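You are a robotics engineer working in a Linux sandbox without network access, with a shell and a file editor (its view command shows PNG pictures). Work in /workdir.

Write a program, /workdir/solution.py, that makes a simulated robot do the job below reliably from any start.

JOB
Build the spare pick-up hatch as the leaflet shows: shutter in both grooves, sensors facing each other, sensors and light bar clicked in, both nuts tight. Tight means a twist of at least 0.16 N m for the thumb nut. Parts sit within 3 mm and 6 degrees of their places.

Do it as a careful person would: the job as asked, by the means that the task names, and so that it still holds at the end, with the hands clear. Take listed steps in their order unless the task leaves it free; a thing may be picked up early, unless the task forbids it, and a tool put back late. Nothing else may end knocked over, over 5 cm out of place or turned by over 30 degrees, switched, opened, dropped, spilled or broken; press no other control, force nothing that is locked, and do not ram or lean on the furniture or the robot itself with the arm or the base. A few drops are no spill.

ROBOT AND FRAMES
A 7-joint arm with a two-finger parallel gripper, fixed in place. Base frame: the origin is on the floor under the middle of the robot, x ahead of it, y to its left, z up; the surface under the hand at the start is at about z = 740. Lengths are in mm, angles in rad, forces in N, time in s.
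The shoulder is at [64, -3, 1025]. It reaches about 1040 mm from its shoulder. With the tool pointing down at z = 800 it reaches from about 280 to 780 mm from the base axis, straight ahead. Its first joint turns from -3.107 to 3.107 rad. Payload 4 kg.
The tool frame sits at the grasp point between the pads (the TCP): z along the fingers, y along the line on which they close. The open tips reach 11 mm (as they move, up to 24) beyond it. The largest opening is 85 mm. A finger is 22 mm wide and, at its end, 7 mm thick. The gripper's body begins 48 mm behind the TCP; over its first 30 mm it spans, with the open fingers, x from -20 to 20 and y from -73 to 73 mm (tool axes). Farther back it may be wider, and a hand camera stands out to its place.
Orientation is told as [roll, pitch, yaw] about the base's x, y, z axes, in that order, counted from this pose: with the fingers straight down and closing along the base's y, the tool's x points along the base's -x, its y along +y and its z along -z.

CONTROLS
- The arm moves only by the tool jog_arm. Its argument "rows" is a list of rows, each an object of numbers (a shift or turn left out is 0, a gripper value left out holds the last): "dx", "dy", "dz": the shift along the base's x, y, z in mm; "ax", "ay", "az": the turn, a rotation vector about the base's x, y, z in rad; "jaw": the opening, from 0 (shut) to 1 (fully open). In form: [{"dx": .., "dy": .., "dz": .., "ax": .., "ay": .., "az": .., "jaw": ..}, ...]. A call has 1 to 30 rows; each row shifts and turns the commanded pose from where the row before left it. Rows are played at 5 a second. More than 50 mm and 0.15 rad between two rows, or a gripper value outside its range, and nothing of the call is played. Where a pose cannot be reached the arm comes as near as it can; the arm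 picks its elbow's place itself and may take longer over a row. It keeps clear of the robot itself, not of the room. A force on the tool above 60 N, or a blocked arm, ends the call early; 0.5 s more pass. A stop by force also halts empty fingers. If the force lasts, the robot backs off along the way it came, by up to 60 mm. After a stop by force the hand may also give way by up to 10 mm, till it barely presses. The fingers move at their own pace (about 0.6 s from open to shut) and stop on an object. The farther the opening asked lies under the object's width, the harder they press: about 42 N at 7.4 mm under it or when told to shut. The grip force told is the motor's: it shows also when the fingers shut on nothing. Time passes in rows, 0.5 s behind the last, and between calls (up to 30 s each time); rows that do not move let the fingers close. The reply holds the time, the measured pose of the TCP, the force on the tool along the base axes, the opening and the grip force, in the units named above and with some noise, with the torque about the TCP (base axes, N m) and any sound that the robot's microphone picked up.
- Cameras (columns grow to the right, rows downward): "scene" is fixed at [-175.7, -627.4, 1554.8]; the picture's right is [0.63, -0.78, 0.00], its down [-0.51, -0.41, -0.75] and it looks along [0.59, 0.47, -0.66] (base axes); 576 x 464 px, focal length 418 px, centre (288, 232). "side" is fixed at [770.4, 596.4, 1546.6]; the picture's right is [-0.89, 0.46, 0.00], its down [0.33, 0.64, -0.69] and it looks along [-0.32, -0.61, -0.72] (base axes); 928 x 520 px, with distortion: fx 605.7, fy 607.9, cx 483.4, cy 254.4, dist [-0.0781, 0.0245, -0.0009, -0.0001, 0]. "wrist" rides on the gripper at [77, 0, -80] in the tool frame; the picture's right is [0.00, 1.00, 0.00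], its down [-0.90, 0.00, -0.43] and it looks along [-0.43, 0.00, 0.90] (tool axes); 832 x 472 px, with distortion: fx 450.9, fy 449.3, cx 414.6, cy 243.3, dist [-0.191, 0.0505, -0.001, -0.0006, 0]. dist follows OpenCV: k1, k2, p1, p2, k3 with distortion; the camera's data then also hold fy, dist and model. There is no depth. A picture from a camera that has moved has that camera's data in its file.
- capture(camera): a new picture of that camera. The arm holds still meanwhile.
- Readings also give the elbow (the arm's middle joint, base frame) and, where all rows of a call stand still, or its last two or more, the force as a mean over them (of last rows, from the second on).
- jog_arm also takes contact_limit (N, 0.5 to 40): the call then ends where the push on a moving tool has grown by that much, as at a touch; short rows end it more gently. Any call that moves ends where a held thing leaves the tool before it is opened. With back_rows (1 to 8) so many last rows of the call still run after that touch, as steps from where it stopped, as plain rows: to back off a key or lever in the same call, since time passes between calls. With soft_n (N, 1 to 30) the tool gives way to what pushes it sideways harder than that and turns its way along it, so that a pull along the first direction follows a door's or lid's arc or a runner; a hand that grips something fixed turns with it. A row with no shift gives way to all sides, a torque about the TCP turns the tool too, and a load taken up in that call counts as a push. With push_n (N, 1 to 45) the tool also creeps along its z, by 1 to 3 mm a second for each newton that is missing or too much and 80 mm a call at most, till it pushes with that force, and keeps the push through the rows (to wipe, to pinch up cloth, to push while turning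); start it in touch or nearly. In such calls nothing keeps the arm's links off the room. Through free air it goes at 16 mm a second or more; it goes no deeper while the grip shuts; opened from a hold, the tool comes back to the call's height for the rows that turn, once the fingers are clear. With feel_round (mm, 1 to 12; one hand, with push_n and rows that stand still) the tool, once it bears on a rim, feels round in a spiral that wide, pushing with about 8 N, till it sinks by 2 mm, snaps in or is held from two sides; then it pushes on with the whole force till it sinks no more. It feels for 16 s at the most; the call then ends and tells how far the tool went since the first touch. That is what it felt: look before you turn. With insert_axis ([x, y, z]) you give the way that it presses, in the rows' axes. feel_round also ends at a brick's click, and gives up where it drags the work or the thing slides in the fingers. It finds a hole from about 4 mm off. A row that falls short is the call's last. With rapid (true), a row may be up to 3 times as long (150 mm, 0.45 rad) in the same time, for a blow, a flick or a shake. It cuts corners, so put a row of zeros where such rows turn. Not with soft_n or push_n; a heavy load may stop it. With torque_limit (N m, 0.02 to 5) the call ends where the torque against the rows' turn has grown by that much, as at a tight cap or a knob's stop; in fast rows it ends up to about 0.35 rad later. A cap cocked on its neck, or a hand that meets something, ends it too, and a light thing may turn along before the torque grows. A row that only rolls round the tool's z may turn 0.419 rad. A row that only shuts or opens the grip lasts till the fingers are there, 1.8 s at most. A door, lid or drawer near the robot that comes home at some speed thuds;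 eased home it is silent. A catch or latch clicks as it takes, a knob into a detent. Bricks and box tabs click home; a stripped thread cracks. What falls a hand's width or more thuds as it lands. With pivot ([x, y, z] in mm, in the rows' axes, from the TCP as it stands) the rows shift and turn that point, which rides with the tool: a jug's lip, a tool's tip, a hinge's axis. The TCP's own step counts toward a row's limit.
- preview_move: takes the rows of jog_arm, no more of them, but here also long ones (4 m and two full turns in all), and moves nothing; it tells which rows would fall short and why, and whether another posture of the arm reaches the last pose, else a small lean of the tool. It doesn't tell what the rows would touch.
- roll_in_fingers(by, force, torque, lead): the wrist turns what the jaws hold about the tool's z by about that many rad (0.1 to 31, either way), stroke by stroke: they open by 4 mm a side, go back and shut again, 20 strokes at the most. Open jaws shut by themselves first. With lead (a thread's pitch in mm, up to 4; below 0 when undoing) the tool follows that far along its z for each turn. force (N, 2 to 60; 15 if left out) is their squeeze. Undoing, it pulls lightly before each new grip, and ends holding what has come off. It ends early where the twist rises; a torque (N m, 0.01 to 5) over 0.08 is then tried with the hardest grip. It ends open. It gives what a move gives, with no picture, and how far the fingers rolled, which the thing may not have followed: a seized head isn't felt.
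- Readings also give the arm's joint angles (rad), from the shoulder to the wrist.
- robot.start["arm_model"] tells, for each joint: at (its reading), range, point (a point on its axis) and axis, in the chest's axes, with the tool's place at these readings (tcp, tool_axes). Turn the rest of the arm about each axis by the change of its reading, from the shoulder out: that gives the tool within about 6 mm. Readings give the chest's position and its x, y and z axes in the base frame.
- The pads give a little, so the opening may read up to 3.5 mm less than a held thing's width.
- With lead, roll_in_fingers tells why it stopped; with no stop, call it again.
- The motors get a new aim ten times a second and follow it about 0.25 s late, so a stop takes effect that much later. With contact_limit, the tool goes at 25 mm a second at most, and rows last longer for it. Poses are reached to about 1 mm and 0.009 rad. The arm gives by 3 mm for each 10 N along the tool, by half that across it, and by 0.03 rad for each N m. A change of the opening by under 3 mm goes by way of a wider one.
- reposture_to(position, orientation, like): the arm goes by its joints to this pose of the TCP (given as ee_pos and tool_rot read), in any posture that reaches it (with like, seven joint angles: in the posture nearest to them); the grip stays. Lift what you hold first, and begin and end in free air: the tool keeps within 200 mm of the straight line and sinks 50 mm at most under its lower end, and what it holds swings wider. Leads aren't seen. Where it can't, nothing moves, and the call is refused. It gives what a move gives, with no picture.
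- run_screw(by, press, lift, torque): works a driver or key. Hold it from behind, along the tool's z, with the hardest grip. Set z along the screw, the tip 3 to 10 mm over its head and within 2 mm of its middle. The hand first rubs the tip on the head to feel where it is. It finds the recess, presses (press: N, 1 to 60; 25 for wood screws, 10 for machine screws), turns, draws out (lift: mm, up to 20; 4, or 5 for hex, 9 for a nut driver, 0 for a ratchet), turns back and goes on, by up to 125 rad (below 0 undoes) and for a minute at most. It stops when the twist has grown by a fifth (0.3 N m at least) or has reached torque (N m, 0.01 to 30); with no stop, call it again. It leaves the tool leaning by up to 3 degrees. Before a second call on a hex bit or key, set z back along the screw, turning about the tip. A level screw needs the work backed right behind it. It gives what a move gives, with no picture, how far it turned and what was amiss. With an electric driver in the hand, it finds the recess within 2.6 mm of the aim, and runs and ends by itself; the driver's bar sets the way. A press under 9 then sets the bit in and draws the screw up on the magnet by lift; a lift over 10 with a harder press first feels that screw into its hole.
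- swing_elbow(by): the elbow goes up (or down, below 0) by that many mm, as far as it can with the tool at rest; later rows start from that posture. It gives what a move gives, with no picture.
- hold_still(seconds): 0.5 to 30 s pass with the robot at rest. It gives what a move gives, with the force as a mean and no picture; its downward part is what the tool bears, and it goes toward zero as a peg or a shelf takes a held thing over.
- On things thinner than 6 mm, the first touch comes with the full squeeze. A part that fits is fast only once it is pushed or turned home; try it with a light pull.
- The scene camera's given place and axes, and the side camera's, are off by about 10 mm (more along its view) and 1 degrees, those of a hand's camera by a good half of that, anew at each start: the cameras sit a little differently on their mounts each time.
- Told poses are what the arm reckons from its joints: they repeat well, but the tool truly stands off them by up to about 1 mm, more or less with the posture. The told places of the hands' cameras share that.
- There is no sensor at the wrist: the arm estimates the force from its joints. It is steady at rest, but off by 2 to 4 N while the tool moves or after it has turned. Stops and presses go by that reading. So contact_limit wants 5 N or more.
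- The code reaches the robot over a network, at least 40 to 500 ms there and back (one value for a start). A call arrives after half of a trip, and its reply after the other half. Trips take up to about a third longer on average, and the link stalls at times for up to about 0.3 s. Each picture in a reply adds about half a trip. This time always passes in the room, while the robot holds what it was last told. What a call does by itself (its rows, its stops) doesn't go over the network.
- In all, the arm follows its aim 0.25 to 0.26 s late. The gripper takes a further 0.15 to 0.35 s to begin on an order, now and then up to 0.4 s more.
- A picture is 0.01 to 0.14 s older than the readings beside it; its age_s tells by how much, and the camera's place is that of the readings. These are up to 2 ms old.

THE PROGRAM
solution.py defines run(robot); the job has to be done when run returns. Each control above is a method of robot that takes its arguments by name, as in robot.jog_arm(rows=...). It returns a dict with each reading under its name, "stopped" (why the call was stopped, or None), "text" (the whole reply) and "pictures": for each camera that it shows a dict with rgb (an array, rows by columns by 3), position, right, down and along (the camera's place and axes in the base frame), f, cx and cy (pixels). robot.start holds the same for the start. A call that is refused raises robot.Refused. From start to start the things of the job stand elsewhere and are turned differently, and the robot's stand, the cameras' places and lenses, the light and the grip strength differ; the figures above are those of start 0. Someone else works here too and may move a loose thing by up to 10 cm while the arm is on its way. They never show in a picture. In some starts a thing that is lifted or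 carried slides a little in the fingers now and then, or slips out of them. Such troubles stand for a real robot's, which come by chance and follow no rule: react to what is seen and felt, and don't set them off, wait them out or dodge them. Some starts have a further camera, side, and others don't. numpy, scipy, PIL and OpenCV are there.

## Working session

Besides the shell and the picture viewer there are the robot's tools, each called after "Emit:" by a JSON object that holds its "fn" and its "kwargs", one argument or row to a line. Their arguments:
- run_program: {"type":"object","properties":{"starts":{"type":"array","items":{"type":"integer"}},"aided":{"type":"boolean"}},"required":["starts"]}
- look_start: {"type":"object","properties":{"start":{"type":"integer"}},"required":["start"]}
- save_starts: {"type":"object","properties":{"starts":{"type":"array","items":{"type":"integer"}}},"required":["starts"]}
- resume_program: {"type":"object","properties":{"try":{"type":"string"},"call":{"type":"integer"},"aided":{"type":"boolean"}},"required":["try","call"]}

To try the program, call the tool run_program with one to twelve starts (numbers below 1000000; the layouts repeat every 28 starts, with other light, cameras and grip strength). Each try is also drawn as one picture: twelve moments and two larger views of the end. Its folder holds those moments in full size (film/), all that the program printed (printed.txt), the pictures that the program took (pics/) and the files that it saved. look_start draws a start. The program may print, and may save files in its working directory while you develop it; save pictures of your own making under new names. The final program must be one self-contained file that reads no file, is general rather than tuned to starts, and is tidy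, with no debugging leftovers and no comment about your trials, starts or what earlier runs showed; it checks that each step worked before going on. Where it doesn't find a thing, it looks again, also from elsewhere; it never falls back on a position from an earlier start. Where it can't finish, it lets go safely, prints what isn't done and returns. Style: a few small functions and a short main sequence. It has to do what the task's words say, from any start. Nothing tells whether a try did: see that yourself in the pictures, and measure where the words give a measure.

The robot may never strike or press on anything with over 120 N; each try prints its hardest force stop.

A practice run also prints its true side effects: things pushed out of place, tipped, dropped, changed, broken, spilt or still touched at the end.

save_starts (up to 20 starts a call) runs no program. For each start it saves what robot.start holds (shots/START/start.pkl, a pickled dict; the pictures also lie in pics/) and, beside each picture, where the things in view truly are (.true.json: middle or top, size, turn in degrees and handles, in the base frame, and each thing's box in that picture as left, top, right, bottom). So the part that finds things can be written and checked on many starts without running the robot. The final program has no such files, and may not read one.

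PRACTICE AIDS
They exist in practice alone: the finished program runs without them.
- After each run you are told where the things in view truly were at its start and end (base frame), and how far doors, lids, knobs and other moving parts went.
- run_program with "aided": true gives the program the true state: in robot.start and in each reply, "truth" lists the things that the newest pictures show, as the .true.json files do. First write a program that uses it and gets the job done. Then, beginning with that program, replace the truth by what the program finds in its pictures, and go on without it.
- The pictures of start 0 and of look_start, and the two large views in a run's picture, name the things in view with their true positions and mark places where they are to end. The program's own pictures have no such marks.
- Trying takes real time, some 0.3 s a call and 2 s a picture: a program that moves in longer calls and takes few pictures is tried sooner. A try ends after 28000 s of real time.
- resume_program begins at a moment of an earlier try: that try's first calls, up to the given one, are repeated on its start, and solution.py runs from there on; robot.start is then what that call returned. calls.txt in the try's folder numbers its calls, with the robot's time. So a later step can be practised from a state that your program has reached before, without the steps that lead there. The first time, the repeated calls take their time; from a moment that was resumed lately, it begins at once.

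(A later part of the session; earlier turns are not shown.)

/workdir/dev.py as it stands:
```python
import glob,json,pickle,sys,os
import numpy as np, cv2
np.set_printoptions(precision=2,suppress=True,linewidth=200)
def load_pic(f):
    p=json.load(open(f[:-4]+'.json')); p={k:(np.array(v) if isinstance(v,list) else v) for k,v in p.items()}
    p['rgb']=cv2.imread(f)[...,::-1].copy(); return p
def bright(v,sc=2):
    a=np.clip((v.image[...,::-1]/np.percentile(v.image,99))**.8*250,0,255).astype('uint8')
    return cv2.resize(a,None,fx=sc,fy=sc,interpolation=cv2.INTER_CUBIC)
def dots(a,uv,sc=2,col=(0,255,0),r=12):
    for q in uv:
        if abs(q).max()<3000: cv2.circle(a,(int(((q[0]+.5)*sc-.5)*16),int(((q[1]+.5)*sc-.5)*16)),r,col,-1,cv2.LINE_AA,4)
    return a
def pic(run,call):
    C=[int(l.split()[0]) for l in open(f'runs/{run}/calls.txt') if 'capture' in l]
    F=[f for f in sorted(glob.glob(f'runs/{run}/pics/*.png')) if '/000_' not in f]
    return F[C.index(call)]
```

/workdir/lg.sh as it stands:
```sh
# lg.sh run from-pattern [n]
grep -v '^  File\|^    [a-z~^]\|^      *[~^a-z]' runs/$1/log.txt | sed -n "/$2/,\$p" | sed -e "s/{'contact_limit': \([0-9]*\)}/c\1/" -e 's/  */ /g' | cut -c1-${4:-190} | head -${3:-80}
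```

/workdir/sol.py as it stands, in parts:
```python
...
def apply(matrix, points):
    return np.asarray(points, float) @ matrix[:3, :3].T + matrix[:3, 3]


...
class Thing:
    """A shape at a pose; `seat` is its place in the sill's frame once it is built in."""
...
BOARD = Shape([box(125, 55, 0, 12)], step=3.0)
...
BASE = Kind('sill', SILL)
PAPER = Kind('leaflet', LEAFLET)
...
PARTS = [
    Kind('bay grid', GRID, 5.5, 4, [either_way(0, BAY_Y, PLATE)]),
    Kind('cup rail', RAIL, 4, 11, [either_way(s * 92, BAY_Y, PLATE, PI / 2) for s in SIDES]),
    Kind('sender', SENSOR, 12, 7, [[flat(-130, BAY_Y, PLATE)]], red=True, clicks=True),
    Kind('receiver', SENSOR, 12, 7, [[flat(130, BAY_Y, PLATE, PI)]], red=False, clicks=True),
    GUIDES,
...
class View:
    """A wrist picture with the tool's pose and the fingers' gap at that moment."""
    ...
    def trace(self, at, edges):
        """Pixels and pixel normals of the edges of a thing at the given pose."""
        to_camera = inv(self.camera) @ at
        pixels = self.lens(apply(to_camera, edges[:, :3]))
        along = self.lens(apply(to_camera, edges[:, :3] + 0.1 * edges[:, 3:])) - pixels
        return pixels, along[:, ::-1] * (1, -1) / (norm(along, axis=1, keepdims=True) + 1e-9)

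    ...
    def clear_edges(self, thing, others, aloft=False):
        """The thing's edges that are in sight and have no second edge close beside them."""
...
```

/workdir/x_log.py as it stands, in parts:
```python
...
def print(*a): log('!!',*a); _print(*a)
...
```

```bash
cd /workdir; sh lg.sh 014_start5 '== shutter' 110 330
```

```text
== shutter [ 224.4 713.9 752.1 22.7 -8.7 -757. ] call 168 t 337.5
 take w 10.0 34.0 tool [ 56.3 0. 157.6] axis [-0.09 0. -1. ] wrist [710.7 1.49 -2. ]
 #171 fit shutter 0.91 [ 0.1 0.5 0. 0.6 -0.1 0.9] true-est [-1.2 -0.4 0.2] tilt 1
 #176 fit shutter held 0.76 [-0. 0.1 -1. 1.6 12.5 -1.1] true-est [-2.1 -0.4 0.2] tilt 2
 #178 fit shutter held 0.74 [ -0. -0. -0.9 2.1 -18. -0.9] true-est [-0.5 -1.3 2.6] tilt 1
 #178 fit sill 0.90 [ 0.6 -0.3 0.1 -0.2 -0. 4. ]
 #180 fit shutter held 0.87 [ 0.2 -0. -0.6 -1.8 4.6 1.6] true-est [-0.6 -0.6 2.6] tilt 0
 #180 fit sill 0.89 [-0.3 0.1 0.1 -0.4 -0. 1.2]
 #183 fit shutter held 0.70 [-0. -0. -0.4 1. -6.2 -0.3] true-est [-0.5 -0.3 4.1] tilt 0
 lower to 148: 150.0 [ -0.9 0.2 148.9 -0.1 7.7 1.8] F [0.7, 0.1, -2.1]
 #185 jog_ 8 c8 374.2 [418.9, 466.6, 911.0] F [-0.7, 0.6, -2.0] T [-0.06, -0.24, -0.1] gap 9.9 41.0 stopped in row 8: touch
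 #186 fit shutter held 0.77 [-1. 0. -0.3 -1.3 -0.6 0.1] true-est [ 1.1 -1.1 4.4] tilt 0
 lower to -3: 5.1 [-0.9 0. 4.4 -2.4 5.4 1.6] F [-0.7, 0.6, -2.0]
 #188 fit shutter held 0.80 [ 0.2 -0. -0. -1.9 6.3 0.8] true-est [ 0. -1.2 3.6] tilt 0
 #188 fit sill 0.85 [-0.2 -0. 0.1 -0.3 -0.1 -0.1]
 #191 fit shutter held 0.89 [ 0.3 0. -0. -2.3 5.9 0.5] true-est [-1. -1.4 3.4] tilt 0
 lower to 148: 148.2 [ 1. -1.1 147.1 -2.7 -7.7 0.6] F [0.6, 0.6, -1.4]
 #193 jog_ 8 c8 393.1 [418.0, 466.4, 911.2] F [-1.2, -0.1, -1.5] T [0.03, -0.51, 0.37] gap 9.9 40.3 stopped in row 8: touch
 #194 fit shutter held 0.75 [-0.1 0. 0.2 0. 0.6 -0.4] true-est [-0.7 -0.4 3.7] tilt 0
 lower to -3: 4.0 [ 0.4 0.4 3.5 0.3 -3.6 0.6] F [-1.2, -0.1, -1.5]
 #197 fit sill 0.87 [ 0.3 0.2 0.2 -0.3 -0.2 -1. ]
 #197 fit shutter 0.79 [-2. -0.3 -0.6 1.8 0.9 4.7] in sill [-2. 64.7 11.4 1.8 0.9 4.7] true-est [-0.2 -1.4 -0.2] tilt 0
== head bar [530.8 201.2 740.2 0.1 -0.2 745.2] call 197 t 396.4
 take w 26.0 38.0 tool [25. 0. 27.2] axis [ 0. 0. -1.] wrist [538.04 0.77 0.33]
 #200 fit head bar 0.88 [-0.6 0.2 0. 0. -0. -0.3] true-est [ 0.6 -1. 0.7] tilt 0
 #205 fit head bar held 0.60 [ 0.1 -0.1 -0.6 -0.2 -18.7 -1.2] true-est [ 1.1 -0.6 1.6] tilt 0
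 #207 fit head bar held 0.74 [ 0.6 0. 0.3 -0.1 22.6 -0.7] true-est [-0.3 -0.6 -0.2] tilt 1
 #207 fit sill 0.90 [ 0.2 0.5 0.1 -0.2 -0. -0.4]
 #209 fit head bar held 0.73 [ 0. 0. 0.2 -0.2 2.5 -0.3] true-est [-0.3 -0.7 -0.3] tilt 1
 #209 fit sill 0.91 [ 0.1 -0.3 0.1 -0.2 -0.1 0.5]
 #211 jog_ 11 c8 419.6 [389.5, 453.0, 958.6] F [-0.6, -1.1, -1.4] T [0.25, -0.05, 0.04] gap 26.0 40.9 stopped in row 11: touch
 #212 fit head bar held 0.71 [ 0. 0. 0. -0.2 3.1 0.1] true-est [ 0. -1.2 -0.2] tilt 0
 lower to 13: 19.6 [ 0.3 0.3 17.8 3.3 -11.4 -1.2] F [-0.6, -1.1, -1.4]
 #214 fit head bar held 0.68 [ 0. 0. 0.2 -0.2 1.8 -0.3] true-est [ 0.3 -1.2 -0.5] tilt 1
 #214 fit sill 0.90 [ 0. 0.1 0.1 -0.2 -0.1 -0.3]
 #216 jog_ 11 c8 425.4 [390.3, 452.5, 958.7] F [0.1, 1.1, -0.5] T [-0.17, 0.12, -0.04] gap 26.0 40.9 stopped in row 11: touch
 #217 fit head bar held 0.69 [ 0. 0. 0. -0.2 2.1 0.1] true-est [-0.6 -0.6 -0.2] tilt 1
 lower to 13: 18.3 [ 0.4 -0.2 17.7 1.6 -3.9 -2. ] F [0.1, 1.1, -0.5]
 #219 fit head bar held 0.69 [ 0. 0. 0. -0.2 1.5 0. ] true-est [-0.6 -0.7 -0.8] tilt 1
 #219 fit sill 0.87 [-0.1 -0.2 0.1 -0.2 -0. -0. ]
 #221 jog_ 11 c8 430.5 [389.5, 454.3, 964.9] F [1.9, 0.8, 0.4] T [-0.12, 0.09, 0.02] gap 26.0 41.3 stopped in row 8: touch
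 #222 fit head bar held 0.73 [-0. -0. 0. -0.2 2.3 -0. ] true-est [ 0.5 -1. -0.4] tilt 0
 lower to 13: 25.6 [ 1.2 -0.2 23.5 -1.7 -14.1 7.2] F [1.9, 0.8, 0.4]
 #224 fit head bar held 0.78 [-0. 0. 0. -0.2 1.9 0.2] true-est [-0.1 -0.7 -0.3] tilt 2
 #224 fit sill 0.93 [-0.2 0.4 0. -0.1 -0.1 0.3]
 #227 fit head bar held 0.79 [ 0. 0. 0. -0.2 1.3 0.1] true-est [ 0. -1.2 -0.9] tilt 1
 lower to 13: 13.7 [-0.1 -0.1 12.9 1.1 4.9 -2.3] F [0.0, -0.1, -1.8]
 #229 fit head bar held 0.72 [ 0. 0. 0.1 -0.2 1. -0.3] true-est [-0.3 -0.6 -0.4] tilt 0
 lower to -3: 1.6 [ 0.4 0.5 -0.5 0.6 -13.4 -1.6] F [-0.9, -1.9, 3.5]
 #232 fit sill 0.93 [-0.1 -0.3 0.1 -0.2 -0.2 -0.6]
 #232 fit head bar 0.88 [ -0.1 -0.5 0.3 -10.6 -5.3 1.4] in sill [ -0.1 64.5 172.3 -10.6 -5.3 1.4] true-est [ 0.3 -0.7 1.5] tilt 0
== thumb nut [ 210.1 503.3 740.2 0. -0. 2720.6] call 232 t 443.1
 take w 23.8 47.8 tool [ 0. 0. 26.8] axis [ 0. 0. -1.] wrist [527.74 0.75 -0.13]
 #235 fit thumb nut 0.86 [-0.1 -0.2 0. 0. 0. 0. ] true-est [ 0.4 -0.5 0.2] tilt 0
 #240 fit thumb nut held 0.84 [-0.4 0. 0.3 -0. -1.4 0. ] true-est [ 0.6 -0.6 0.3] tilt 0
 #242 fit thumb nut held 0.75 [ 0.1 -0. -0.1 -0. -2.6 -0. ] true-est [ 1.5 -0.4 -0.3] tilt 0
 #242 fit sill 0.91 [-0.4 0.3 -0.1 0.1 -0.1 0.4]
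 #244 jog_ 10 c8 463.1 [238.5, 379.9, 962.9] F [0.9, -0.2, 0.4] T [0.06, 0.1, -0.09] gap 23.2 40.9 stopped in row 8: touch
 #245 fit thumb nut held 0.90 [-0.4 0. -0.1 -0. -1.3 0. ] true-est [ 1.1 -0.8 -0.3] tilt 0
 lower to -3: 5.2 [-1. 0.8 5.1 5.4 -2.6 3. ] F [0.9, -0.2, 0.4]
 #246 roll 0 {'by': 31, 'force': 20, 'torque': 0.22, 'lead': 1.0} 524.9 [238.6, 379.4, 960.7] F [0.0, -2.8, -0.4] T [0.49, -0.08, -0.09] gap 34.7 0.0 fingers rolled: 15.533 strokes: 6
 #248 roll 0 {'by': 31, 'force': 20, 'torque': 0.22, 'lead': 1.0} 596.0 [238.8, 379.8, 958.6] F [-0.2, -0.5, -0.8] T [-0.01, -0.15, -0.11] gap 34.7 0.1 fingers rolled: 15.708 strokes: 6
 #250 roll 0 {'by': 31, 'force': 20, 'torque': 0.22, 'lead': 1.0} 635.3 [238.9, 379.5, 957.3] F [0.3, -0.1, -1.7] T [0.09, 0.15, -0.06] gap 34.7 0.0 fingers rolled: 4.433 strokes: 4 stopped: the twist at the wrist rose to the torque asked for
 #252 roll 0 {'by': 31, 'force': 20, 'torque': 0.22, 'lead': 1.0} 647.1 [239.0, 379.7, 957.3] F [0.3, 0.1, -1.3] T [0.06, 0.09, -0.06] gap 34.7 0.1 fingers rolled: 0.017 strokes: 2 stopped: the twist at the wrist rose to the torque asked for
 #255 fit sill 0.75 [ 1.3 -0.2 0. -0.1 0.1 0.6]
 #255 fit thumb nut 0.93 [-0. 1.3 0.6 7.5 -1.8 -0. ] in sill [-143.9 64.1 190.6 5.8 7.9 2356.2] true-est [ 0.4 -1.2 1.2] tilt 0
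== thumb nut [ 174.5 434.1 740.2 0. -0. 2721.3] call 255 t 649.3
 take w 23.8 47.8 tool [ 0. 0. 26.8] axis [ 0. 0. -1.] wrist [451.92 0.57 0.62]
 #258 fit thumb nut 0.73 [-0. 0.5 0. 0. 0. -0. ] true-est [1.3 0.2 0.2] tilt 0
 #263 fit thumb nut held 0.90 [ 0. -0. 0.5 0.1 -28.5 0. ] true-est [ 2. 0.2 -0.3] tilt 0
 #265 fit thumb nut held 0.94 [-0. 0. 0. 0.1 1.6 0. ] true-est [ 0.6 -0.7 -0.3] tilt 1
 #265 fit sill 0.94 [-1.7 -0.2 -0. -0.1 -0. -4.8]
 #267 jog_ 10 c8 673.7 [495.8, 503.0, 963.6] F [-0.1, 0.0, 0.1] T [-0.17, -0.07, -0.01] gap 23.7 41.4 stopped in row 10: touch
 #268 fit thumb nut held 0.94 [ 0.1 0. 0.1 0.1 -3.3 0. ] true-est [ 0.5 -0.4 -0.9] tilt 0
 lower to -3: 4.4 [-0.4 -0.3 4.4 -1.5 4.9 0. ] F [-0.1, 0.0, 0.1]
 #269 roll 0 {'by': 31, 'force': 20, 'torque': 0.22, 'lead': 1.0} 734.9 [495.7, 502.7, 961.2] F [-2.0, -1.1, 0.3] T [-0.08, -0.59, -0.09] gap 36.1 0.1 fingers rolled: 15.01 strokes: 6
 #271 roll 0 {'by': 31, 'force': 20, 'torque': 0.22, 'lead': 1.0} 806.0 [495.7, 503.2, 960.1] F [-0.8, 1.0, -0.1] T [-0.54, -0.34, -0.03] gap 34.7 0.1 fingers rolled: 15.708 strokes: 6
 #273 roll 0 {'by': 31, 'force': 20, 'torque': 0.22, 'lead': 1.0} 843.8 [496.1, 503.3, 959.4] F [-0.2, 0.4, 0.2] T [-0.23, -0.1, 0.11] gap 34.5 0.0 fingers rolled: 4.712 strokes: 4 stopped: the twist at the wrist rose to the torque asked for
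 #275 roll 0 {'by': 31, 'force': 20, 'torque': 0.22, 'lead': 1.0} 855.5 [496.5, 503.5, 959.4] F [-0.5, 0.4, -0.5] T [-0.27, -0.01, -0.01] gap 36.1 0.0 fingers rolled: 0.017 strokes: 2 stopped: the twist at the wrist rose to the torque asked for
 #278 fit sill 0.67 [ 0.1 -0.4 0. -0.1 0.1 2.2]
 #278 fit thumb nut 1.00 [-0.1 -0.5 -0.1 0.1 -1.7 -0. ] in sill [143.3 64.6 189.9 0.7 -1.6 785.4] true-est [-0. -0.5 0.6] tilt 0
== light bar [620.8 208. 740.1 0. -0.1 631.8] call 278 t 857.6
 take w 14.0 38.0 tool [20. 0. 31.7] axis [ 0. 0. -1.] wrist [619.93 0.99 0.27]
 #281 fit light bar 0.77 [ 0.1 -0. -0. 0. -0. 1. ] true-est [-0.2 -1.2 0.6] tilt 0
 #286 fit light bar held 0.76 [ 0.6 0. -5.1 -0. 29.9 -0.1] true-est [-0.7 -0.2 4.5] tilt 1
 #288 fit light bar held 0.81 [ -0.6 0.1 0.2 0. -29.4 0.6] true-est [-0.4 -0.8 5.1] tilt 2
 #288 fit sill 0.91 [ 1. 0.6 0. -0.1 -0.2 1.9]
 #290 fit light bar held 0.83 [ 0. 0. 0.3 0. -0.6 -0. ] true-est [ 0.5 -1.3 4.9] tilt 1
 #290 fit sill 0.88 [-0.1 -0.1 0. -0.1 -0.2 0. ]
 #292 jog_ 8 c8 882.2 [385.6, 450.7, 962.8] F [-0.5, 0.6, 0.2] T [0.01, -0.03, -0.01] gap 12.9 40.8 heard: snap stopped in row 8: touch
 #293 fit light bar held 0.78 [ 0. 0. 0.1 0. -0.5 -0.3] true-est [-0.1 -0.5 4.1] tilt 0
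 lower to -3: 4.2 [ 0.1 -0.4 3.9 5.6 3.2 -2.5] F [-0.5, 0.6, 0.2]
 #294 jog_ 1 883.3 [384.9, 452.2, 970.1] F [-0.8, -0.4, -1.5] T [0.25, -0.21, -0.01] gap 12.9 40.6 heard: pop
 #295 fit light bar held 0.80 [-0. 0. -0.2 0. 1.3 -0.1] true-est [ 0. -0.6 5. ] tilt 0
 #295 fit sill 0.92 [ 0. 0.2 0. -0.2 -0.1 -0.5]
 #297 jog_ 9 c8 887.2 [385.2, 450.8, 962.9] F [0.3, 0.3, 0.5] T [-0.06, 0.11, 0.01] gap 12.9 40.5 heard: snap stopped in row 9: touch
 #298 fit light bar held 0.80 [-0. -0. -0. 0.1 1.7 -0.4] true-est [-0.2 -0.6 4.5] tilt 0
 lower to -3: 4.3 [ 0.1 -0.7 4.3 -2.2 0.2 1.8] F [0.3, 0.3, 0.5]
 #299 jog_ 1 888.4 [385.2, 452.3, 970.3] F [-0.5, -0.3, -2.2] T [0.15, -0.08, 0.07] gap 12.9 41.2 heard: pop
 #300 fit light bar held 0.80 [-0. 0. 0.2 0.1 0.5 -0.3] true-est [ 0.5 -1.4 4.8] tilt 0
 #300 fit sill 0.86 [ 0.1 -0. 0.1 -0.1 -0.1 -0. ]
 #302 jog_ 8 c8 891.5 [384.2, 453.0, 967.8] F [-0.2, 0.0, -0.4] T [-0.06, -0.04, -0.07] gap 12.9 41.2 stopped in row 6: touch
 #303 fit light bar held 0.85 [ -0.6 0.1 -2.4 -0. -30.9 -0.4] true-est [ 0.9 -0.8 8.1] tilt 0
 lower to -3: 14.6 [-1.4 0.4 11.9 -3.7 30.6 2.4] F [-0.2, 0.0, -0.4]
 #305 fit light bar held 0.78 [-0. 0.1 0.1 0. -1.2 -0.7] true-est [ 0.8 -1.7 7.5] tilt 1
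 #305 fit sill 0.93 [-0.3 -0.2 0. -0.1 -0.1 0.5]
 #307 jog_ 8 c8 895.5 [385.5, 450.7, 965.2] F [-0.1, -1.1, 1.2] T [0.11, 0.24, -0.01] gap 12.9 40.9 stopped in row 5: touch
 #308 fit light bar held 0.80 [-0. 0. -0.1 0. -0.1 -0.8] true-est [ 1.1 -1.8 7.9] tilt 1
 lower to -3: 9.3 [-0.8 0.2 8.7 0.2 7.3 -2.1] F [-0.1, -1.1, 1.2]
 #310 fit light bar held 0.79 [ 0. 0. 0.1 -0. -1.7 -0.5] true-est [ 1.2 -1.5 7.8] tilt 2
```

```bash
cd /workdir; sh lg.sh 014_start13 '== bay' 150 | grep -v 'take w\|jog_.*touch$'
```

```text
== bay grid [ 355.9 -431. 740.7 -0. 0. 2171.5] call 21 t 38.5
 #25 fit bay grid 0.95 [-0.8 0.2 0. -0. -0.2 -0.2] true-est [-0.7 -0.3 0.7] tilt 0
 #30 fit bay grid held 0.82 [ 0.1 0. 0.4 0.5 -0.6 -1.8] true-est [-1.1 0.4 0.4] tilt 0
 #32 fit bay grid held 0.79 [ 0. 0.1 -0. -0.1 -0.8 -1.5] true-est [-0.5 0.2 0.5] tilt 0
 #32 fit sill 0.86 [ 0.5 0.2 0.2 0.1 0.2 -0.1]
 #35 fit bay grid held 0.82 [-0. 0.1 0. -0.5 -2.7 -0.2] true-est [-0.4 1. 0.8] tilt 0
 lower to -3: 1.3 [ 0.8 -0.3 1. 5.1 -4.7 5.1] F [-0.6, 0.0, -1.5]
 #38 fit sill 0.68 [ 0. -0. 0.1 -0. 0.1 -0.3]
 #38 fit bay grid 0.97 [ 1.2 -0.1 0.4 3.5 -7.5 4.5] in sill [ -1.2 -17.9 12.4 -11.7 -5.4 -3137. ] true-est [-0.9 0.8 0.2] tilt 0
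== cup rail [ 571.7 -404.9 740.5 0. -0. 3085.5] call 38 t 105.3
 #42 fit cup rail 0.81 [-0. 0.5 -0. -0. 0.1 -0.7] true-est [-0.9 -1.3 1. ] tilt 0
 #47 fit cup rail held 0.92 [ 0.1 0.1 0. -0.1 4.6 0.1] true-est [-1.2 -0.4 -0. ] tilt 0
 #50 fit cup rail held 0.89 [-0.2 -0. -0.2 0.2 9.2 -0.4] true-est [-0.8 -1.4 1. ] tilt 0
 #50 fit sill 0.87 [-0.2 0.2 -0.1 -0.3 -0.4 1.7]
 #53 fit cup rail held 0.86 [ 0.1 0. -0.2 -0.3 6.2 0.6] true-est [-1.4 -0.5 0.4] tilt 0
 lower to -3: 2.0 [-1. -0.4 1.2 -4.4 15.4 0. ] F [1.4, -0.4, 0.8]
 #56 fit sill 0.92 [-0.1 0. -0. -0.5 0.1 0.2]
 #56 fit cup rail 0.97 [ 0.1 0. 1.3 1.1 12.4 -1.9] in sill [ -92. -18.1 13.3 10.6 8.9 -1572.7] true-est [-0.5 -0.9 1.6] tilt 0
== cup rail [ 624.5 -499.1 740.5 0. -0. 1843.6] call 56 t 140.2
 #60 fit cup rail 0.99 [-0.8 0.2 -0. 0. 0.1 -0.2] true-est [-1.2 0.3 0.8] tilt 0
 #65 fit cup rail held 0.91 [-0.1 0.1 -0.7 -0.3 31.6 1.8] true-est [-1.2 0.2 1. ] tilt 0
 #68 fit cup rail held 0.92 [ 1.2 -0.1 -2.8 0.1 -57.2 0.6] true-est [-1.9 -0.4 3.5] tilt 2
 #68 fit sill 0.83 [-0.5 -0.2 0.1 -0.1 0.3 -2.9]
 #70 fit cup rail held 0.88 [ 0.1 -0. -0.1 -0. 2. 0.4] true-est [-1.7 -1.4 4.2] tilt 2
 #70 fit sill 0.79 [ 0.4 0.1 -0.1 -0. 0.2 -0.8]
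 #73 fit cup rail held 0.95 [-0.3 -0. 0.8 0. 0.6 0. ] true-est [-2.1 -0.8 3.3] tilt 0
 lower to -3: 3.6 [-0.5 0.1 3.3 -3.9 -5.4 3.3] F [-0.9, -0.1, 0.9]
 #76 fit sill 0.83 [-0.2 -0.9 -0.4 0.3 -0.1 4.8]
 #76 fit cup rail 0.90 [-0.3 0.1 1. -0.7 4.7 -2.4] in sill [ 92.1 -17.7 13. 3.1 4.2 -1573.2] true-est [-0.8 -0.7 0.7] tilt 0
== sender [ 656.2 187.1 740.4 0. -0. -1579.8] call 76 t 176.6
 #79 fit sender 0.98 [ 0.4 0. 0. 0. 0. 28.9] true-est [ 0.7 -1.3 0.4] tilt 0
 #84 fit sender held 1.00 [-1.5 0. 1.7 0.1 24.4 0. ] true-est [ 2.6 -1.1 -1.2] tilt 0
 #86 fit sender held 0.92 [-0. 0. 0.1 -0. -2.5 0.1] true-est [ 2.5 -1.6 -1.5] tilt 2
 #86 fit sill 0.86 [0.9 1.9 0.1 0.1 0.2 1.3]
 #89 fit sender held 0.96 [-0. -0. -0.1 0.1 -0.2 -0.1] true-est [ 2.6 -1.1 -1.5] tilt 1
 lower to -3: -1.0 [ 0.5 -0. -1.1 1.7 5.5 3.8] F [1.8, -2.3, -1.7]
 #97 fit sill 0.92 [-0.6 -0.5 -0.2 0.5 0.2 -1.7]
 #97 fit sender 1.00 [-0.3 -0.3 0.4 -6.7 0.6 -2.9] in sill [-130.3 -18.3 12.4 -6.7 0.6 -2.9] true-est [ 0.2 -0.7 -0.2] tilt 0
== receiver [ 285.2 179. 740.3 -0. 0.1 1935.9] call 97 t 215.2
 #101 fit receiver 0.91 [ 0. 0.1 0.1 -0. 0. -3.7] true-est [-0.7 0.3 0.4] tilt 0
 #106 fit receiver held 0.96 [-0.8 0. 1. -0.1 28.8 0.1] true-est [-0.3 -0.3 -0.7] tilt 0
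 #108 fit receiver held 0.77 [-0.1 -0. 0.3 0.1 -3.6 -0. ] true-est [ 0.3 0.8 -0.9] tilt 2
 #108 fit sill 0.79 [-0.4 -0.4 0.3 -0. -0.2 -4.9]
 #110 jog_ 10 c8 244.7 [434.2, -198.0, 790.4] F [-1.4, 0.9, 4.9] T [-0.13, 0.34, -0.16] gap 17.9 30.2 heard: snap
 #111 fit receiver held 0.85 [ 1.8 0. -1.8 -0. -52.6 0. ] true-est [-0.7 1.2 1. ] tilt 1
 lower to -3: 1.9 [ -0.1 -0.5 1.4 -1.6 -43.3 -0.6] F [-1.4, 0.9, 4.9]
 #119 fit sill 0.93 [ 0.2 -0.3 0.3 -0.7 0.4 1.6]
 #119 fit receiver 0.80 [-0.2 -0.4 0. -7.2 4.9 -2.6] in sill [ 130.2 -17.6 12. -7.8 -11.3 3139. ] true-est [-1.2 0.8 -0.2] tilt 0
== door guide [ 435.7 195.3 752.2 0.7 -0.4 3109.2] call 119 t 257.9
 #122 fit door guide 0.90 [-0.4 -0.1 0.2 -0.2 0.2 -5.7] true-est [-1.1 -0.6 0.4] tilt 0
 #127 fit door guide held 0.94 [ 0.2 0. -0.2 -4.2 -0.2 0.1] true-est [-1.3 -0.7 0.4] tilt 0
 #129 fit door guide held 0.80 [ 0.1 -0. 0.1 -1.5 -0.6 -0.1] true-est [ 0.6 -1.6 0.1] tilt 0
 #129 fit sill 0.79 [ 0.4 0.6 -0.2 0.6 -0.1 4. ]
 #132 fit door guide held 0.84 [ 0.1 -0. -0.1 -0.7 -0.3 -0.1] true-est [ 0.8 -1.4 0.7] tilt 0
 lower to 173: 174.0 [ -0.7 -0.2 173.9 -3.1 5.9 1.8] F [-0.1, 0.3, -0.3]
 #135 fit door guide held 0.83 [ 0.8 0. -1.6 -0.8 -0.5 -0. ] true-est [-0.1 -1.6 1.9] tilt 0
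 lower to -3: 2.2 [-1.4 0.2 2.1 -1. 5.1 1.9] F [-0.1, 0.1, 2.4]
 #138 fit sill 0.84 [-0.2 0.2 -0.3 -0. -0.3 -3. ]
 #138 fit door guide 0.91 [-1.1 -0.4 2. -0.1 -2.5 2.2] in sill [-141.1 64.6 14. -0.1 -2.5 2.2] true-est [-0.5 -1.6 1.5] tilt 0
== door guide [ 423.3 283.5 752.4 0.4 0.6 -2809.3] call 138 t 299.1
 #141 fit door guide 0.86 [ 0. 0.1 0.1 -0.2 0.1 -11.5] true-est [-1. -1. 0.5] tilt 0
 #146 fit door guide held 0.97 [ 1.3 0. -1. -3.3 -9.4 -0. ] true-est [-1.4 -1. 2. ] tilt 0
 #149 fit door guide held 0.88 [-0.1 0. 2.7 2.4 2. -0.3] true-est [-1.9 0.7 1.7] tilt 1
 #149 fit sill 0.86 [-0.6 -1. 0.1 -0.5 -0.1 6.6]
 #152 fit door guide held 0.86 [-0.1 0. 0.1 0.4 0.5 -0.2] true-est [-1.4 0.6 1.8] tilt 1
 lower to 173: 173.4 [ -0.8 -0.1 173.4 -2.2 1.4 1.7] F [0.4, -0.2, -2.4]
 #155 fit door guide held 0.75 [-0.1 -0. 0.1 -1.2 2.9 0.2] true-est [-1.3 0.3 1.6] tilt 0
 lower to -3: 2.2 [-1.6 0.4 2.1 0.8 -0.9 0.9] F [1.7, -2.8, 0.6]
 #158 fit sill 0.79 [ 0.2 -0.3 0.1 -0.8 0.3 -4.3]
 #158 fit door guide 0.89 [-1.1 -0.7 2. 0. -2.2 0.8] in sill [ 141.1 65.7 14. -3.5 -0. -3140.8] true-est [-1.5 0.5 1.4] tilt 0
== shutter [ 494.9 248.8 752. 22.1 -19.2 -1427.2] call 158 t 339.7
 #162 fit shutter 0.99 [-0. 0.4 -0. 2.6 0.7 -1.8] true-est [ 0.6 -1. -0.1] tilt 1
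 #167 fit shutter held 0.95 [-0.1 -0.1 -0.8 0.6 -3. 1. ] true-est [ 0.7 -1. 0.6] tilt 2
 #170 fit shutter held 0.91 [-0. 0.1 -3.5 0.9 2.8 0.5] true-est [-1.2 0.6 4.9] tilt 0
 #170 fit sill 0.88 [-0.1 -0. 0.1 -0.2 0.1 -0.6]
 #173 fit shutter held 0.90 [ 0. 0. 0.2 -0.1 -0.1 0.1] true-est [-1.2 1.1 4.1] tilt 0
 lower to 148: 149.0 [ 0.4 0.3 148.5 0.7 -3.7 0.7] F [0.4, 0.4, -2.1]
 #176 fit shutter held 0.92 [-0. 0. 0.2 -2.6 4.6 0.8] true-est [-1.2 0.6 4.3] tilt 0
 lower to -3: 4.8 [-0.1 -0.2 4.7 3.5 0.7 -0.1] F [-0.5, 0.6, -1.8]
 #178 fit shutter held 0.89 [-0. 0. -0.2 3.4 -0.6 -0.5] true-est [-1. 0.9 4.4] tilt 0
 #178 fit sill 0.87 [ 0.1 0.3 0. -0.1 0.2 -0.5]
 #181 fit shutter held 0.88 [-0. 0. 0. -0.3 1.1 -0.6] true-est [-1. 0.5 4.5] tilt 0
 lower to 148: 149.1 [ 0.6 -0.2 148.9 -4.5 -2. 1.5] F [0.5, 0.3, -2.7]
 #184 fit shutter held 0.90 [ 0.1 -0. 0.2 -1.1 3.3 0.8] true-est [-1.6 0.5 4.3] tilt 0
 lower to -3: 4.8 [-0.4 -0.3 4.7 -3. 0.9 0.8] F [0.0, 0.1, -1.7]
 #186 fit shutter held 0.88 [ 0.1 -0. -0.1 2.6 -2.7 -0.4] true-est [-1.3 0.9 4.1] tilt 0
 #186 fit sill 0.88 [ 0. 0.2 0.1 -0.2 0.2 -0.4]
 #189 fit shutter held 0.90 [-0. -0. 0.1 -0.7 0.5 -0.2] true-est [-1.1 0.7 3.7] tilt 0
 lower to 148: 147.2 [ 0.6 1.5 147. 4.9 -1.7 0.2] F [0.4, 1.0, -2.5]
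 #192 fit shutter held 0.91 [ 0. 0. 0.3 -3.5 1.5 0.7] true-est [-1. 0.7 4.1] tilt 1
 lower to -3: 4.5 [ 0.3 1.6 4.4 8.8 -0.6 0.1] F [0.1, -0.3, -2.0]
 #194 fit shutter held 0.89 [-0. 0. -0.2 0.2 0.7 -0.1] true-est [-1.3 0.5 4.8] tilt 0
 #194 fit sill 0.87 [-0.1 -0.4 0.1 -0.2 0.2 0.7]
 #197 fit shutter held 0.87 [-0. 0. -0. 3. 0.5 1.3] true-est [-0.5 0.7 4.3] tilt 0
 lower to 148: 149.1 [ 1.3 -0.4 148.5 -2.7 -4.6 3.1] F [-1.1, 0.1, -2.0]
 #200 fit shutter held 0.87 [ 0.1 -0. -0.1 -1.6 -3.3 0.7] true-est [-0.6 1.1 4.7] tilt 0
 lower to -3: 5.9 [ 1.2 -1. 4.9 -1.4 -7.6 3.1] F [-0.9, -0.5, -2.4]
 #202 fit shutter held 0.86 [ 0. -0. 0. 4.1 8.3 -0.1] true-est [-0.6 0.4 4. ] tilt 0
 #202 fit sill 0.88 [-0. 0.3 0.1 -0.1 0.1 -0.4]
 #205 fit shutter held 0.91 [-0.1 -0. 0.1 0.9 2.1 0.5] true-est [-1.2 0.9 3.8] tilt 0
 lower to 148: 149.4 [ 1.4 0.9 149. -1.3 -2.8 1. ] F [0.1, 0.2, -2.2]
 #208 fit shutter held 0.84 [-0.2 -0. -0.1 -0. 2.7 -0. ] true-est [-1.4 0.4 4.1] tilt 0
 lower to -3: 4.5 [ 0.6 0.1 4.3 -0. 1.7 2.5] F [0.4, -0.6, -2.1]
 #210 fit shutter held 0.87 [ 0.2 0. -0. -0.6 -1.2 0.8] true-est [-1.3 0.3 3.8] tilt 0
 #210 fit sill 0.89 [-0.1 -0.3 -0.1 0.2 -0.1 0.5]
 #213 fit shutter held 0.89 [ 0. -0. -0. -1.5 0.8 -0.7] true-est [-1.1 1.3 4.2] tilt 0
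 lower to 148: 147.5 [ 0.1 0.1 147.4 -0.9 1.4 -1.7] F [0.5, -1.3, -2.8]
 #216 fit shutter held 0.91 [ 0. 0. 0.1 -2.5 2.7 -0.2] true-est [-1.3 1.3 4.3] tilt 0
 lower to -3: 4.5 [-0.3 -0. 4.5 1.1 -0.1 -1.4] F [0.6, -0.4, -2.3]
!! shutter: it does not go into its place
Traceback (most recent call last):
<run_path>.Failed: it does not go into its place

wall 794 sim 485.4 cpu 74 calls 217 pics 67
```

```bash
cd /workdir; cat > rec.py <<'E'
from dev import *
from sol import *
import sol
K={k.name:k for k in PARTS+[BASE,PAPER]}
def records(run):
    R=[]; f=open(f'runs/{run}/fits.pkl','rb')
    while True:
        try: R.append(pickle.load(f))
        except EOFError: break
    for r in R: r['run']=run
    return R
def mk(n,p): return Thing(K[n].shape if n in K else BOARD,p,K.get(n))
_V={}
def view(r):
    View.mount=r['mount']; k=r['run'],r['call']
    if k not in _V:
        if len(_V)>40: _V.clear()
        _V[k]=View(load_pic(pic(*k)),r['gap'])
    return _V[k]
def others(r): return [mk(n,p) for n,p in r['others']]
def show(T): return np.r_[T[:3,3],Rotation.from_matrix(T[:3,:3]).as_rotvec()*1000].round(1)
def holds(run):
    S=[]; R=records(run)
    for i,r in enumerate(R):
        if r['held']:
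            if not S or not np.array_equal(S[-1][-1]['grip'],r['grip']) or (not R[i-1]['held'] and R[i-1]['name']==r['name']): S.append([])
            S[-1].append(r)
    return S
def draw(r,at,sc=2,aloft=None):
    v=view(r); a=bright(v,sc); t=mk(r['name'],at)
    return dots(a,v.trace(at,v.clear_edges(t,others(r),r['held']))[0],sc,r=8*sc)
E
cat > t12.py <<'E'
from rec import *
for run in sys.argv[1:]:
    for S in holds(run):
        o=[]
        for r in S:
            if not r['truth']: continue
            v=view(r); t=r['truth'][0]; o.append(apply(inv(v.tool),t['centre']))
        o=np.array(o); 
        if len(o): print(run,S[0]['name'],S[0]['call'],' '.join(f'({x:.0f},{z:.0f})' for x,y,z in (o-o[0])[1:9]))
E
python t12.py 014_start0 014_start13 014_start5 014_start16; sh lg.sh 014_start0 '== bay' 14;  sh lg.sh 014_start16 '== bay' 14
```

```text
014_start0 bay grid 45 (-1,-0) (-0,0)
014_start0 cup rail 62 (1,0) (-0,-1)
014_start0 cup rail 78 (1,-1) (1,-1)
014_start0 sender 94 (-0,1) (0,1)
014_start0 receiver 117 (-0,0) (0,0)
014_start0 door guide 139 (-2,-0) (-1,0) (-1,-0)
014_start0 door guide 159 (-0,-1) (0,-1) (-0,-0)
014_start0 shutter 178 (-2,0) (-2,0) (-2,0) (-1,-0) (-1,-0) (-1,0) (-2,-0) (-2,-0)
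014_start13 bay grid 30 (1,0) (1,0)
014_start13 cup rail 47 (0,1) (-0,-0)
014_start13 cup rail 65 (-0,-0) (0,0) (-0,0)
014_start13 sender 84 (-0,-0) (-0,-0)
014_start13 receiver 106 (1,0) (1,0)
014_start13 door guide 127 (2,-0) (2,0) (2,-0)
014_start13 door guide 146 (-1,2) (-0,3) (0,2)
014_start13 shutter 167 (-2,1) (-2,0) (-1,1) (-1,1) (-1,1) (-2,1) (-1,1) (-1,0)
014_start5 bay grid 30 (0,-0) (0,0)
014_start5 cup rail 47 (-1,-0) (-0,-1)
014_start5 cup rail 63 (-1,-0) (-1,0)
014_start5 sender 80 (-1,-0) (-1,-0)
014_start5 receiver 102 (-1,4) (-2,4) (-1,4)
014_start5 door guide 126 (1,0) (1,0) (2,0)
014_start5 door guide 146 (-1,-0) (-2,0) (-1,1) (-2,-0) (-3,0) (-2,0) (-2,-0) (-2,-0)
014_start5 shutter 176 (0,1) (1,0) (0,1) (1,1) (0,0) (0,1) (0,1)
014_start5 head bar 205 (-1,-1) (-1,-1) (-0,-1) (-0,-1) (-1,-0) (-1,-1) (0,-0) (-0,-0)
014_start5 thumb nut 240 (1,-1) (0,-1)
014_start5 thumb nut 263 (-1,0) (-1,-0)
014_start5 light bar 286 (-0,0) (0,0) (-0,-0) (-0,0) (-0,-0) (0,0) (-0,1) (-0,0)
014_start16 bay grid 47 (1,0) (1,1)
014_start16 cup rail 63 (-1,-0) (-1,-1)
014_start16 cup rail 80 (-1,1) (-1,0) (-1,1) (-1,1) (-0,1) (-1,1) (-0,1) (-0,1)
014_start16 sender 112 (0,0) (1,-0)
014_start16 receiver 133 (-1,-1) (-1,-1)
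014_start16 door guide 155 (-1,0) (-2,1) (-2,1)
014_start16 door guide 175 (-1,-0) (-1,0) (-1,0) (-1,1) (-1,0) (-1,0) (-1,0) (-1,1)
== bay grid [ 385. -467. 740.8 0. -0. 593.5] call 21 t 28.1
 take w 56.0 80.0 tool [ 0. 0. 25.5] axis [ 0. 0. -1.] wrist [571.18 0.85 1.56]
 #25 fit bay grid 0.88 [ 0.6 -1. 0.2 0. 0.2 23.9] true-est [ 0.8 -1.2 0.9] tilt 0
!! bay grid: it is not in the fingers
found again bay grid [ 419.3 -546. 740.9 0. -0. 671.7]
== bay grid [ 419.3 -546. 740.9 0. -0. 671.7] call 36 t 89.8
 take w 56.0 80.0 tool [ 0. 0. 25.5] axis [ 0. 0. -1.] wrist [655.58 1.1 -1.48]
 #40 fit bay grid 0.64 [ 1.9 -4.4 0.1 -0. -0. -0.9] true-est [1.1 1.2 0.9] tilt 0
 #45 fit bay grid held 0.81 [ 0.8 -0. 0.4 -0.2 -4.6 -3.3] true-est [-0.1 1.6 0.4] tilt 0
 #48 fit bay grid held 0.87 [-0.2 0. -0.1 -0. 2.9 -0.8] true-est [-0.7 -1.5 0.3] tilt 0
 #48 fit sill 0.81 [ 0.9 0.6 0. 0. -0. -2.4]
 #50 jog_ 8 c8 123.8 [602.4, -105.3, 780.2] F [0.1, 0.9, -2.5] T [-0.13, 0.01, -0.03] gap 56.0 41.8 stopped in row 8: touch
 #51 fit bay grid held 0.88 [ 0.1 0. -0.2 0.5 4.3 0.3] true-est [-0.3 -1.2 0.8] tilt 0
 lower to -3: 1.2 [-0.1 0.3 1. 1.1 -3.8 2.2] F [0.1, 0.9, -2.5]
== bay grid [ 424.7 -454.9 740.7 -0. 0.1 1875.9] call 21 t 32.6
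 take w 56.0 80.0 tool [ 0. 0. 25.5] axis [ 0. 0. -1.] wrist [585.22 0.89 -0.37]
 #26 fit bay grid 0.93 [-0. 0.6 -0.1 -0. 0. -5. ] true-est [ 0.2 -0.8 0.6] tilt 0
!! bay grid: it is not in the fingers
found again bay grid [ 409.5 -551.5 740.5 -0. -0. 1918.1]
== bay grid [ 409.5 -551.5 740.5 -0. -0. 1918.1] call 38 t 100.4
 take w 56.0 80.0 tool [ 0. 0. 25.5] axis [ 0. 0. -1.] wrist [654.89 1.1 -0.22]
 #42 fit bay grid 0.92 [-0.1 0.1 0.2 0. -0.2 -4.8] true-est [-0.8 0.1 0.7] tilt 0
 #47 fit bay grid held 0.85 [ 0.1 0.1 0.5 0. -1.4 -0.2] true-est [-0.4 0.4 0. ] tilt 0
 #49 fit bay grid held 0.88 [-0.2 0. 0.2 0.5 -3. -1.5] true-est [ 0.9 -0.9 -0.1] tilt 0
 #49 fit sill 0.63 [ 0. -0.7 0.3 0.1 -0.2 -3.2]
 #51 jog_ 8 c8 129.6 [577.5, -87.6, 779.8] F [-0.2, 0.0, -1.7] T [0.0, 0.05, 0.03] gap 56.0 44.2 stopped in row 8: touch
 #52 fit bay grid held 0.89 [ 0.1 0. -0.1 0.5 -2.1 -0.7] true-est [ 0.9 -1.1 0.5] tilt 0
 lower to -3: 1.1 [ 0.1 -0.2 0.9 0.4 -3.5 -2.1] F [-0.2, 0.0, -1.7]
```

```bash
cd /workdir; sh lg.sh 014_start16 '== cup rail' 200 | grep -v 'jog_.*touch$' | sed -n '12,32p;52,100p'; echo; sh lg.sh 014_start5 '== door' 42 | grep -v 'jog_.*touch$' | tail -28
```

```text
 take w 16.0 40.0 tool [ 8.1 0. 31. ] axis [-0.42 0. -0.91] wrist [717.58 1.2 1.85]
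 #75 fit cup rail 0.92 [ 0.1 1. 0. 0. -0. -3.7] true-est [0.4 0.4 0.8] tilt 0
 #80 fit cup rail held 0.90 [ 0.4 0. 0.2 0.1 -2.2 0.4] true-est [-0.2 0.3 0.1] tilt 0
 #83 fit cup rail held 0.86 [ 0.2 -0. -0.6 0.2 8.3 0.1] true-est [-1.4 0.3 1.7] tilt 1
 #83 fit sill 0.86 [0.5 1.3 0.1 0.5 0.2 1.5]
 #86 fit cup rail held 0.85 [-0.2 0. 0.3 -0.3 0.9 -0.5] true-est [-0.8 -0.4 0.7] tilt 0
 lower to -3: 11.5 [ 0.2 0.8 11.2 2.4 -5.7 -1.2] F [0.3, -0.2, 0.1]
 #88 fit cup rail held 0.85 [ 0.1 -0. -0.1 0.2 -0. 0.4] true-est [-1.3 -0.6 1.4] tilt 1
 #88 fit sill 0.86 [-0.2 0.1 -0.1 0.4 0.2 0.3]
 #91 fit cup rail held 0.82 [ 0.1 -0. 0.4 -0.1 -5.6 -0.3] true-est [-1.1 -0.5 1.2] tilt 0
 lower to -3: 11.9 [-0.2 -0.3 11.7 0.6 5. 4.7] F [-0.6, -0.8, -0.7]
 #93 fit cup rail held 0.82 [ 0. -0. -0.1 0.2 -1.3 0.6] true-est [-0.8 -0.6 1.2] tilt 0
 #93 fit sill 0.87 [ 0.4 0.7 0.2 0.4 -0. -0.1]
 #96 fit cup rail held 0.83 [-0.2 0. 0.3 -0.2 -1. -0.6] true-est [-1.2 0.3 0.8] tilt 0
 lower to -3: 11.2 [-0.8 1. 11.1 4.6 1.7 2.8] F [0.1, 0.6, 0.1]
 #98 fit cup rail held 0.83 [-0.2 -0. 0.3 0.1 -1. -0.1] true-est [-0.1 -0.8 0.7] tilt 0
 #98 fit sill 0.86 [-0.3 -0. 0. 0.3 0. 0.3]
 #101 fit cup rail held 0.80 [-0.2 0.1 0.4 -0.8 -2.3 -1.4] true-est [ 0.3 -0.3 0.7] tilt 0
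 lower to -3: 0.9 [-0.1 0. 0.7 -2.5 4.6 -2.9] F [0.2, -1.5, 5.1]
 #104 fit sill 0.81 [ 0.2 -1.1 0.5 0.3 0.4 -0.5]
 #104 fit cup rail 0.96 [ 0.6 0. 1.2 2.1 -2.9 -0.6] in sill [ 92. -18.6 13.2 -0.6 -4. -1571.4] true-est [ 0. -0.2 1.9] tilt 0
 lower to -3: -2.1 [ 0.9 0.1 -2.1 3.3 -0.5 0.8] F [-0.3, 0.8, 3.3]
 #147 fit sill 0.92 [ 0.2 -0.1 0. -0.5 0.6 1.5]
 #147 fit receiver 0.90 [-0.3 -0. 0.3 -1.7 -0.4 0.6] in sill [ 130.3 -18. 12.3 -0.7 2.7 -3141. ] true-est [ 0.8 -1. -0.3] tilt 0
== door guide [ 614.2 220.3 752.4 -0.2 0.5 -3055. ] call 147 t 286.3
 take w 26.0 50.0 tool [ 0. 0. 154.2] axis [ 0. 0. -1.] wrist [626.25 1.23 1.28]
 #150 fit door guide 0.96 [-0.4 0.2 0.1 0. -0.1 1.5] true-est [0.8 1.4 0.4] tilt 0
 #155 fit door guide held 0.89 [ 0.1 0. -0. 1.1 0.8 -0.1] true-est [ 0.6 0.6 -0.1] tilt 0
 #158 fit door guide held 0.85 [-0. 0.1 -0.3 0.3 -0.1 -0. ] true-est [-0.6 -0.4 0.5] tilt 0
 #158 fit sill 0.83 [-0.6 0.5 -0.3 -0.3 0.8 6.3]
 #161 fit door guide held 0.84 [-0. 0. 0.1 0.1 -0. -0.1] true-est [-1.2 -1.3 0.7] tilt 0
 lower to 173: 172.0 [ -0.2 -0.1 172. -2.3 -0.1 1.2] F [-0.3, -0.1, -0.8]
 #164 fit door guide held 0.80 [-0. 0. -0. 0. 2.2 -0. ] true-est [-0.9 -0.2 1. ] tilt 0
 lower to -3: 1.3 [ 0.4 -1.2 1.3 -3.7 -0.4 1. ] F [-0.3, 0.0, 0.4]
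 #167 fit sill 0.84 [ 0.5 -0.5 -0.3 0.2 0.9 0.4]
 #167 fit door guide 0.86 [-0.3 -0.2 1.4 2.5 -1.1 4.4] in sill [-140.3 64.8 13.4 2.5 -1.1 4.4] true-est [-1. -0.5 0.9] tilt 0
== door guide [ 591.2 305.6 752.4 -0.7 0.8 -2700.5] call 167 t 330.3
 take w 24.0 48.0 tool [ 1.6 -0. 155.8] axis [-0.17 0. -0.98] wrist [588.68 0.96 -0.1 ]
 #170 fit door guide 0.91 [ 0.4 0.3 -0. 0.5 -0. -13.8] true-est [ 1.6 -1.2 0.7] tilt 0
 #175 fit door guide held 0.79 [-0.3 0. 1.3 -1.4 0.1 -0.1] true-est [ 2.2 -0.9 -0.7] tilt 0
 #177 fit door guide held 0.83 [ 0.2 -0.1 -0.2 -0.5 -2.2 -0. ] true-est [ 0.7 -1.3 -0.5] tilt 1
 #177 fit sill 0.67 [-8.7 -6.5 -0.1 0.2 0.1 -2. ]
 #179 fit door guide held 0.89 [ 0.6 -0. -0.4 -0.3 -3.5 0. ] true-est [ 0.5 -0.6 0.4] tilt 1
 #179 fit sill 0.67 [-0.5 -0.4 0. -0.2 -0. 4.7]
 #182 fit door guide held 0.91 [ 0.1 0. -0.2 0.2 -1.2 0.1] true-est [ 0.9 -0.4 0.6] tilt 0
 lower to 173: 186.0 [ 0.9 -0.5 186. -4.8 3.2 -4. ] F [-0.5, 0.8, 0.5]
 #184 fit door guide held 0.88 [ 0.1 -0. -0.1 -0.3 -0.7 0. ] true-est [ 0.2 -1.2 0.9] tilt 1
 #184 fit sill 0.67 [ 0.8 0.3 0. -0.1 0. -2.7]
 #187 fit door guide held 0.92 [ 0.1 0. -0.2 0.3 -0.6 0.2] true-est [ 0.7 -0.3 1. ] tilt 0
 lower to 173: 186.4 [ 0.9 -0.7 186.4 -3.7 2.1 4.9] F [0.6, 0.1, 0.4]
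 #189 fit door guide held 0.88 [ 0. 0. 0. -0.3 0. -0.2] true-est [ 0.1 -1.2 0.8] tilt 0
 #189 fit sill 0.63 [-0.4 -0.4 0. -0.1 -0. 1.5]
 #192 fit door guide held 0.92 [ 0.1 0. -0.2 -0. -0.4 0.1] true-est [ 0.5 -0.6 1. ] tilt 0
 lower to 173: 186.4 [ 0.4 0. 186.4 3.3 1. 3.8] F [-0.2, 0.6, 0.3]
 #194 fit door guide held 0.90 [ 0. -0. 0.1 -0. -0. 0.1] true-est [ 0.4 -0.5 1.2] tilt 0
 #194 fit sill 0.67 [-0.2 0.1 0. -0. -0. 1.6]
 #197 fit door guide held 0.91 [ 0. 0. -0. 0.5 -0.3 -0. ] true-est [ 0.6 -0.9 1.1] tilt 0
 lower to 173: 186.5 [ 1.4 -1.1 186.5 -6.4 -3. 3.4] F [-0.1, -0.6, -1.2]
 #199 fit door guide held 0.87 [ 0. -0. -0. -0.2 -0.1 -0.2] true-est [ 0.5 -0.6 0.4] tilt 0
 #199 fit sill 0.63 [-0.1 0.3 0. -0.2 -0. -0.1]
 #202 fit door guide held 0.88 [ 0. -0. -0.1 -0.2 -0.4 -0. ] true-est [ 0.4 -1. 0.8] tilt 0
 lower to 173: 186.2 [ 0.6 0.9 186.2 1.9 2.8 2.5] F [0.2, -0.6, 0.5]
 #204 fit door guide held 0.91 [-0. 0. 0.1 0.2 0.3 -0. ] true-est [ 0.3 -0.3 0.5] tilt 0
 #204 fit sill 0.60 [ 0.1 -0.1 -0. 0. 0. -2.4]
 #207 fit door guide held 0.91 [-0. 0. 0. 0.3 -0.2 0.1] true-est [ 0.6 -0.4 1.1] tilt 0
 lower to 173: 186.4 [ 1.6 -1.4 186.4 -4.1 -1.1 -3.3] F [-0.4, 0.9, 1.0]
!! door guide: it does not go into its place
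Traceback (most recent call last):
<run_path>.Failed: it does not go into its place


 take w 24.0 48.0 tool [ 1.6 -0. 155.8] axis [-0.17 0. -0.98] wrist [640.53 1.14 -0.79]
 #141 fit door guide 0.84 [ 0.1 0.1 0.1 0.4 0. -18.6] true-est [ 0.1 -1. 0.4] tilt 0
 #146 fit door guide held 0.78 [ 0. 0.1 0.2 -5. -1.2 -0.5] true-est [ 0.9 -1.2 -0.3] tilt 0
 #148 fit door guide held 0.81 [ 0.2 -0.1 -0.1 -1.3 -2. -0.1] true-est [-0.5 -0.9 -0.2] tilt 0
 #148 fit sill 0.70 [ 3.4 1. 0. -0.1 -0.1 -8.3]
 #150 fit door guide held 0.92 [ 0.6 -0.1 -0.5 -1. -2.8 0.1] true-est [-1.3 -0.7 0.7] tilt 0
 #150 fit sill 0.72 [ 0.4 -2.1 0. -0.2 -0. 11.7]
 #153 fit door guide held 0.93 [ 0. -0. 0.1 1.2 -5.5 0.3] true-est [-0.2 -1. 1.1] tilt 1
 lower to 173: 172.7 [ 3.1 0.4 172.5 -0.5 -14.6 3.1] F [-2.4, -0.7, 1.1]
 #155 fit door guide held 0.87 [ 0.4 0. -0.4 2.4 -14.6 0.7] true-est [-0.5 -0.8 0.8] tilt 1
 lower to -3: 89.5 [ 4. -0.3 89.3 -1.3 -20.1 2.8] F [-3.5, -0.8, -2.7]
 #157 fit door guide held 0.94 [-0.1 0. 0.1 1.6 -5.2 0.3] true-est [-1. -0.9 1.1] tilt 0
 #157 fit sill 0.78 [-3.9 1.1 0. -0. -0.1 -8.3]
 #159 fit door guide held 0.92 [-0. 0. 0. 0.2 0.5 -0.1] true-est [-0.1 -1.1 0.9] tilt 0
 #159 fit sill 0.72 [-0. -0.6 0. 0. -0.1 2.4]
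 #162 fit door guide held 0.95 [ 0. 0. -0. 0.1 0.1 -0.1] true-est [-0.7 -1.5 0.6] tilt 0
 lower to 173: 173.1 [ -0.3 -0.5 173.1 -3.3 0.2 3.1] F [0.0, -0.8, 1.3]
 #165 fit door guide held 0.85 [ 0. 0. 0. 0.7 -0.1 -0. ] true-est [-0.6 -0.5 0.8] tilt 0
 lower to -3: 1.3 [ 0.3 -0.4 1.2 -0.4 -3. -4.4] F [0.8, 0.4, 4.5]
 #168 fit sill 0.83 [ 0.1 0.9 0.1 -0.3 -0.2 -1. ]
 #168 fit door guide 0.92 [ 0.8 0.5 1.4 0.4 -3.6 -9.3] in sill [ 139.2 64.5 13.4 5.7 0.6 3132.2] true-est [-0.4 -0.5 1.1] tilt 0
== shutter [ 224.4 713.9 752.1 22.7 -8.7 -757. ] call 168 t 337.5
 take w 10.0 34.0 tool [ 56.3 0. 157.6] axis [-0.09 0. -1. ] wrist [710.7 1.49 -2. ]
 #171 fit shutter 0.91 [ 0.1 0.5 0. 0.6 -0.1 0.9] true-est [-1.2 -0.4 0.2] tilt 1
 #176 fit shutter held 0.76 [-0. 0.1 -1. 1.6 12.5 -1.1] true-est [-2.1 -0.4 0.2] tilt 2
 #178 fit shutter held 0.74 [ -0. -0. -0.9 2.1 -18. -0.9] true-est [-0.5 -1.3 2.6] tilt 1
 #178 fit sill 0.90 [ 0.6 -0.3 0.1 -0.2 -0. 4. ]
 #180 fit shutter held 0.87 [ 0.2 -0. -0.6 -1.8 4.6 1.6] true-est [-0.6 -0.6 2.6] tilt 0
```

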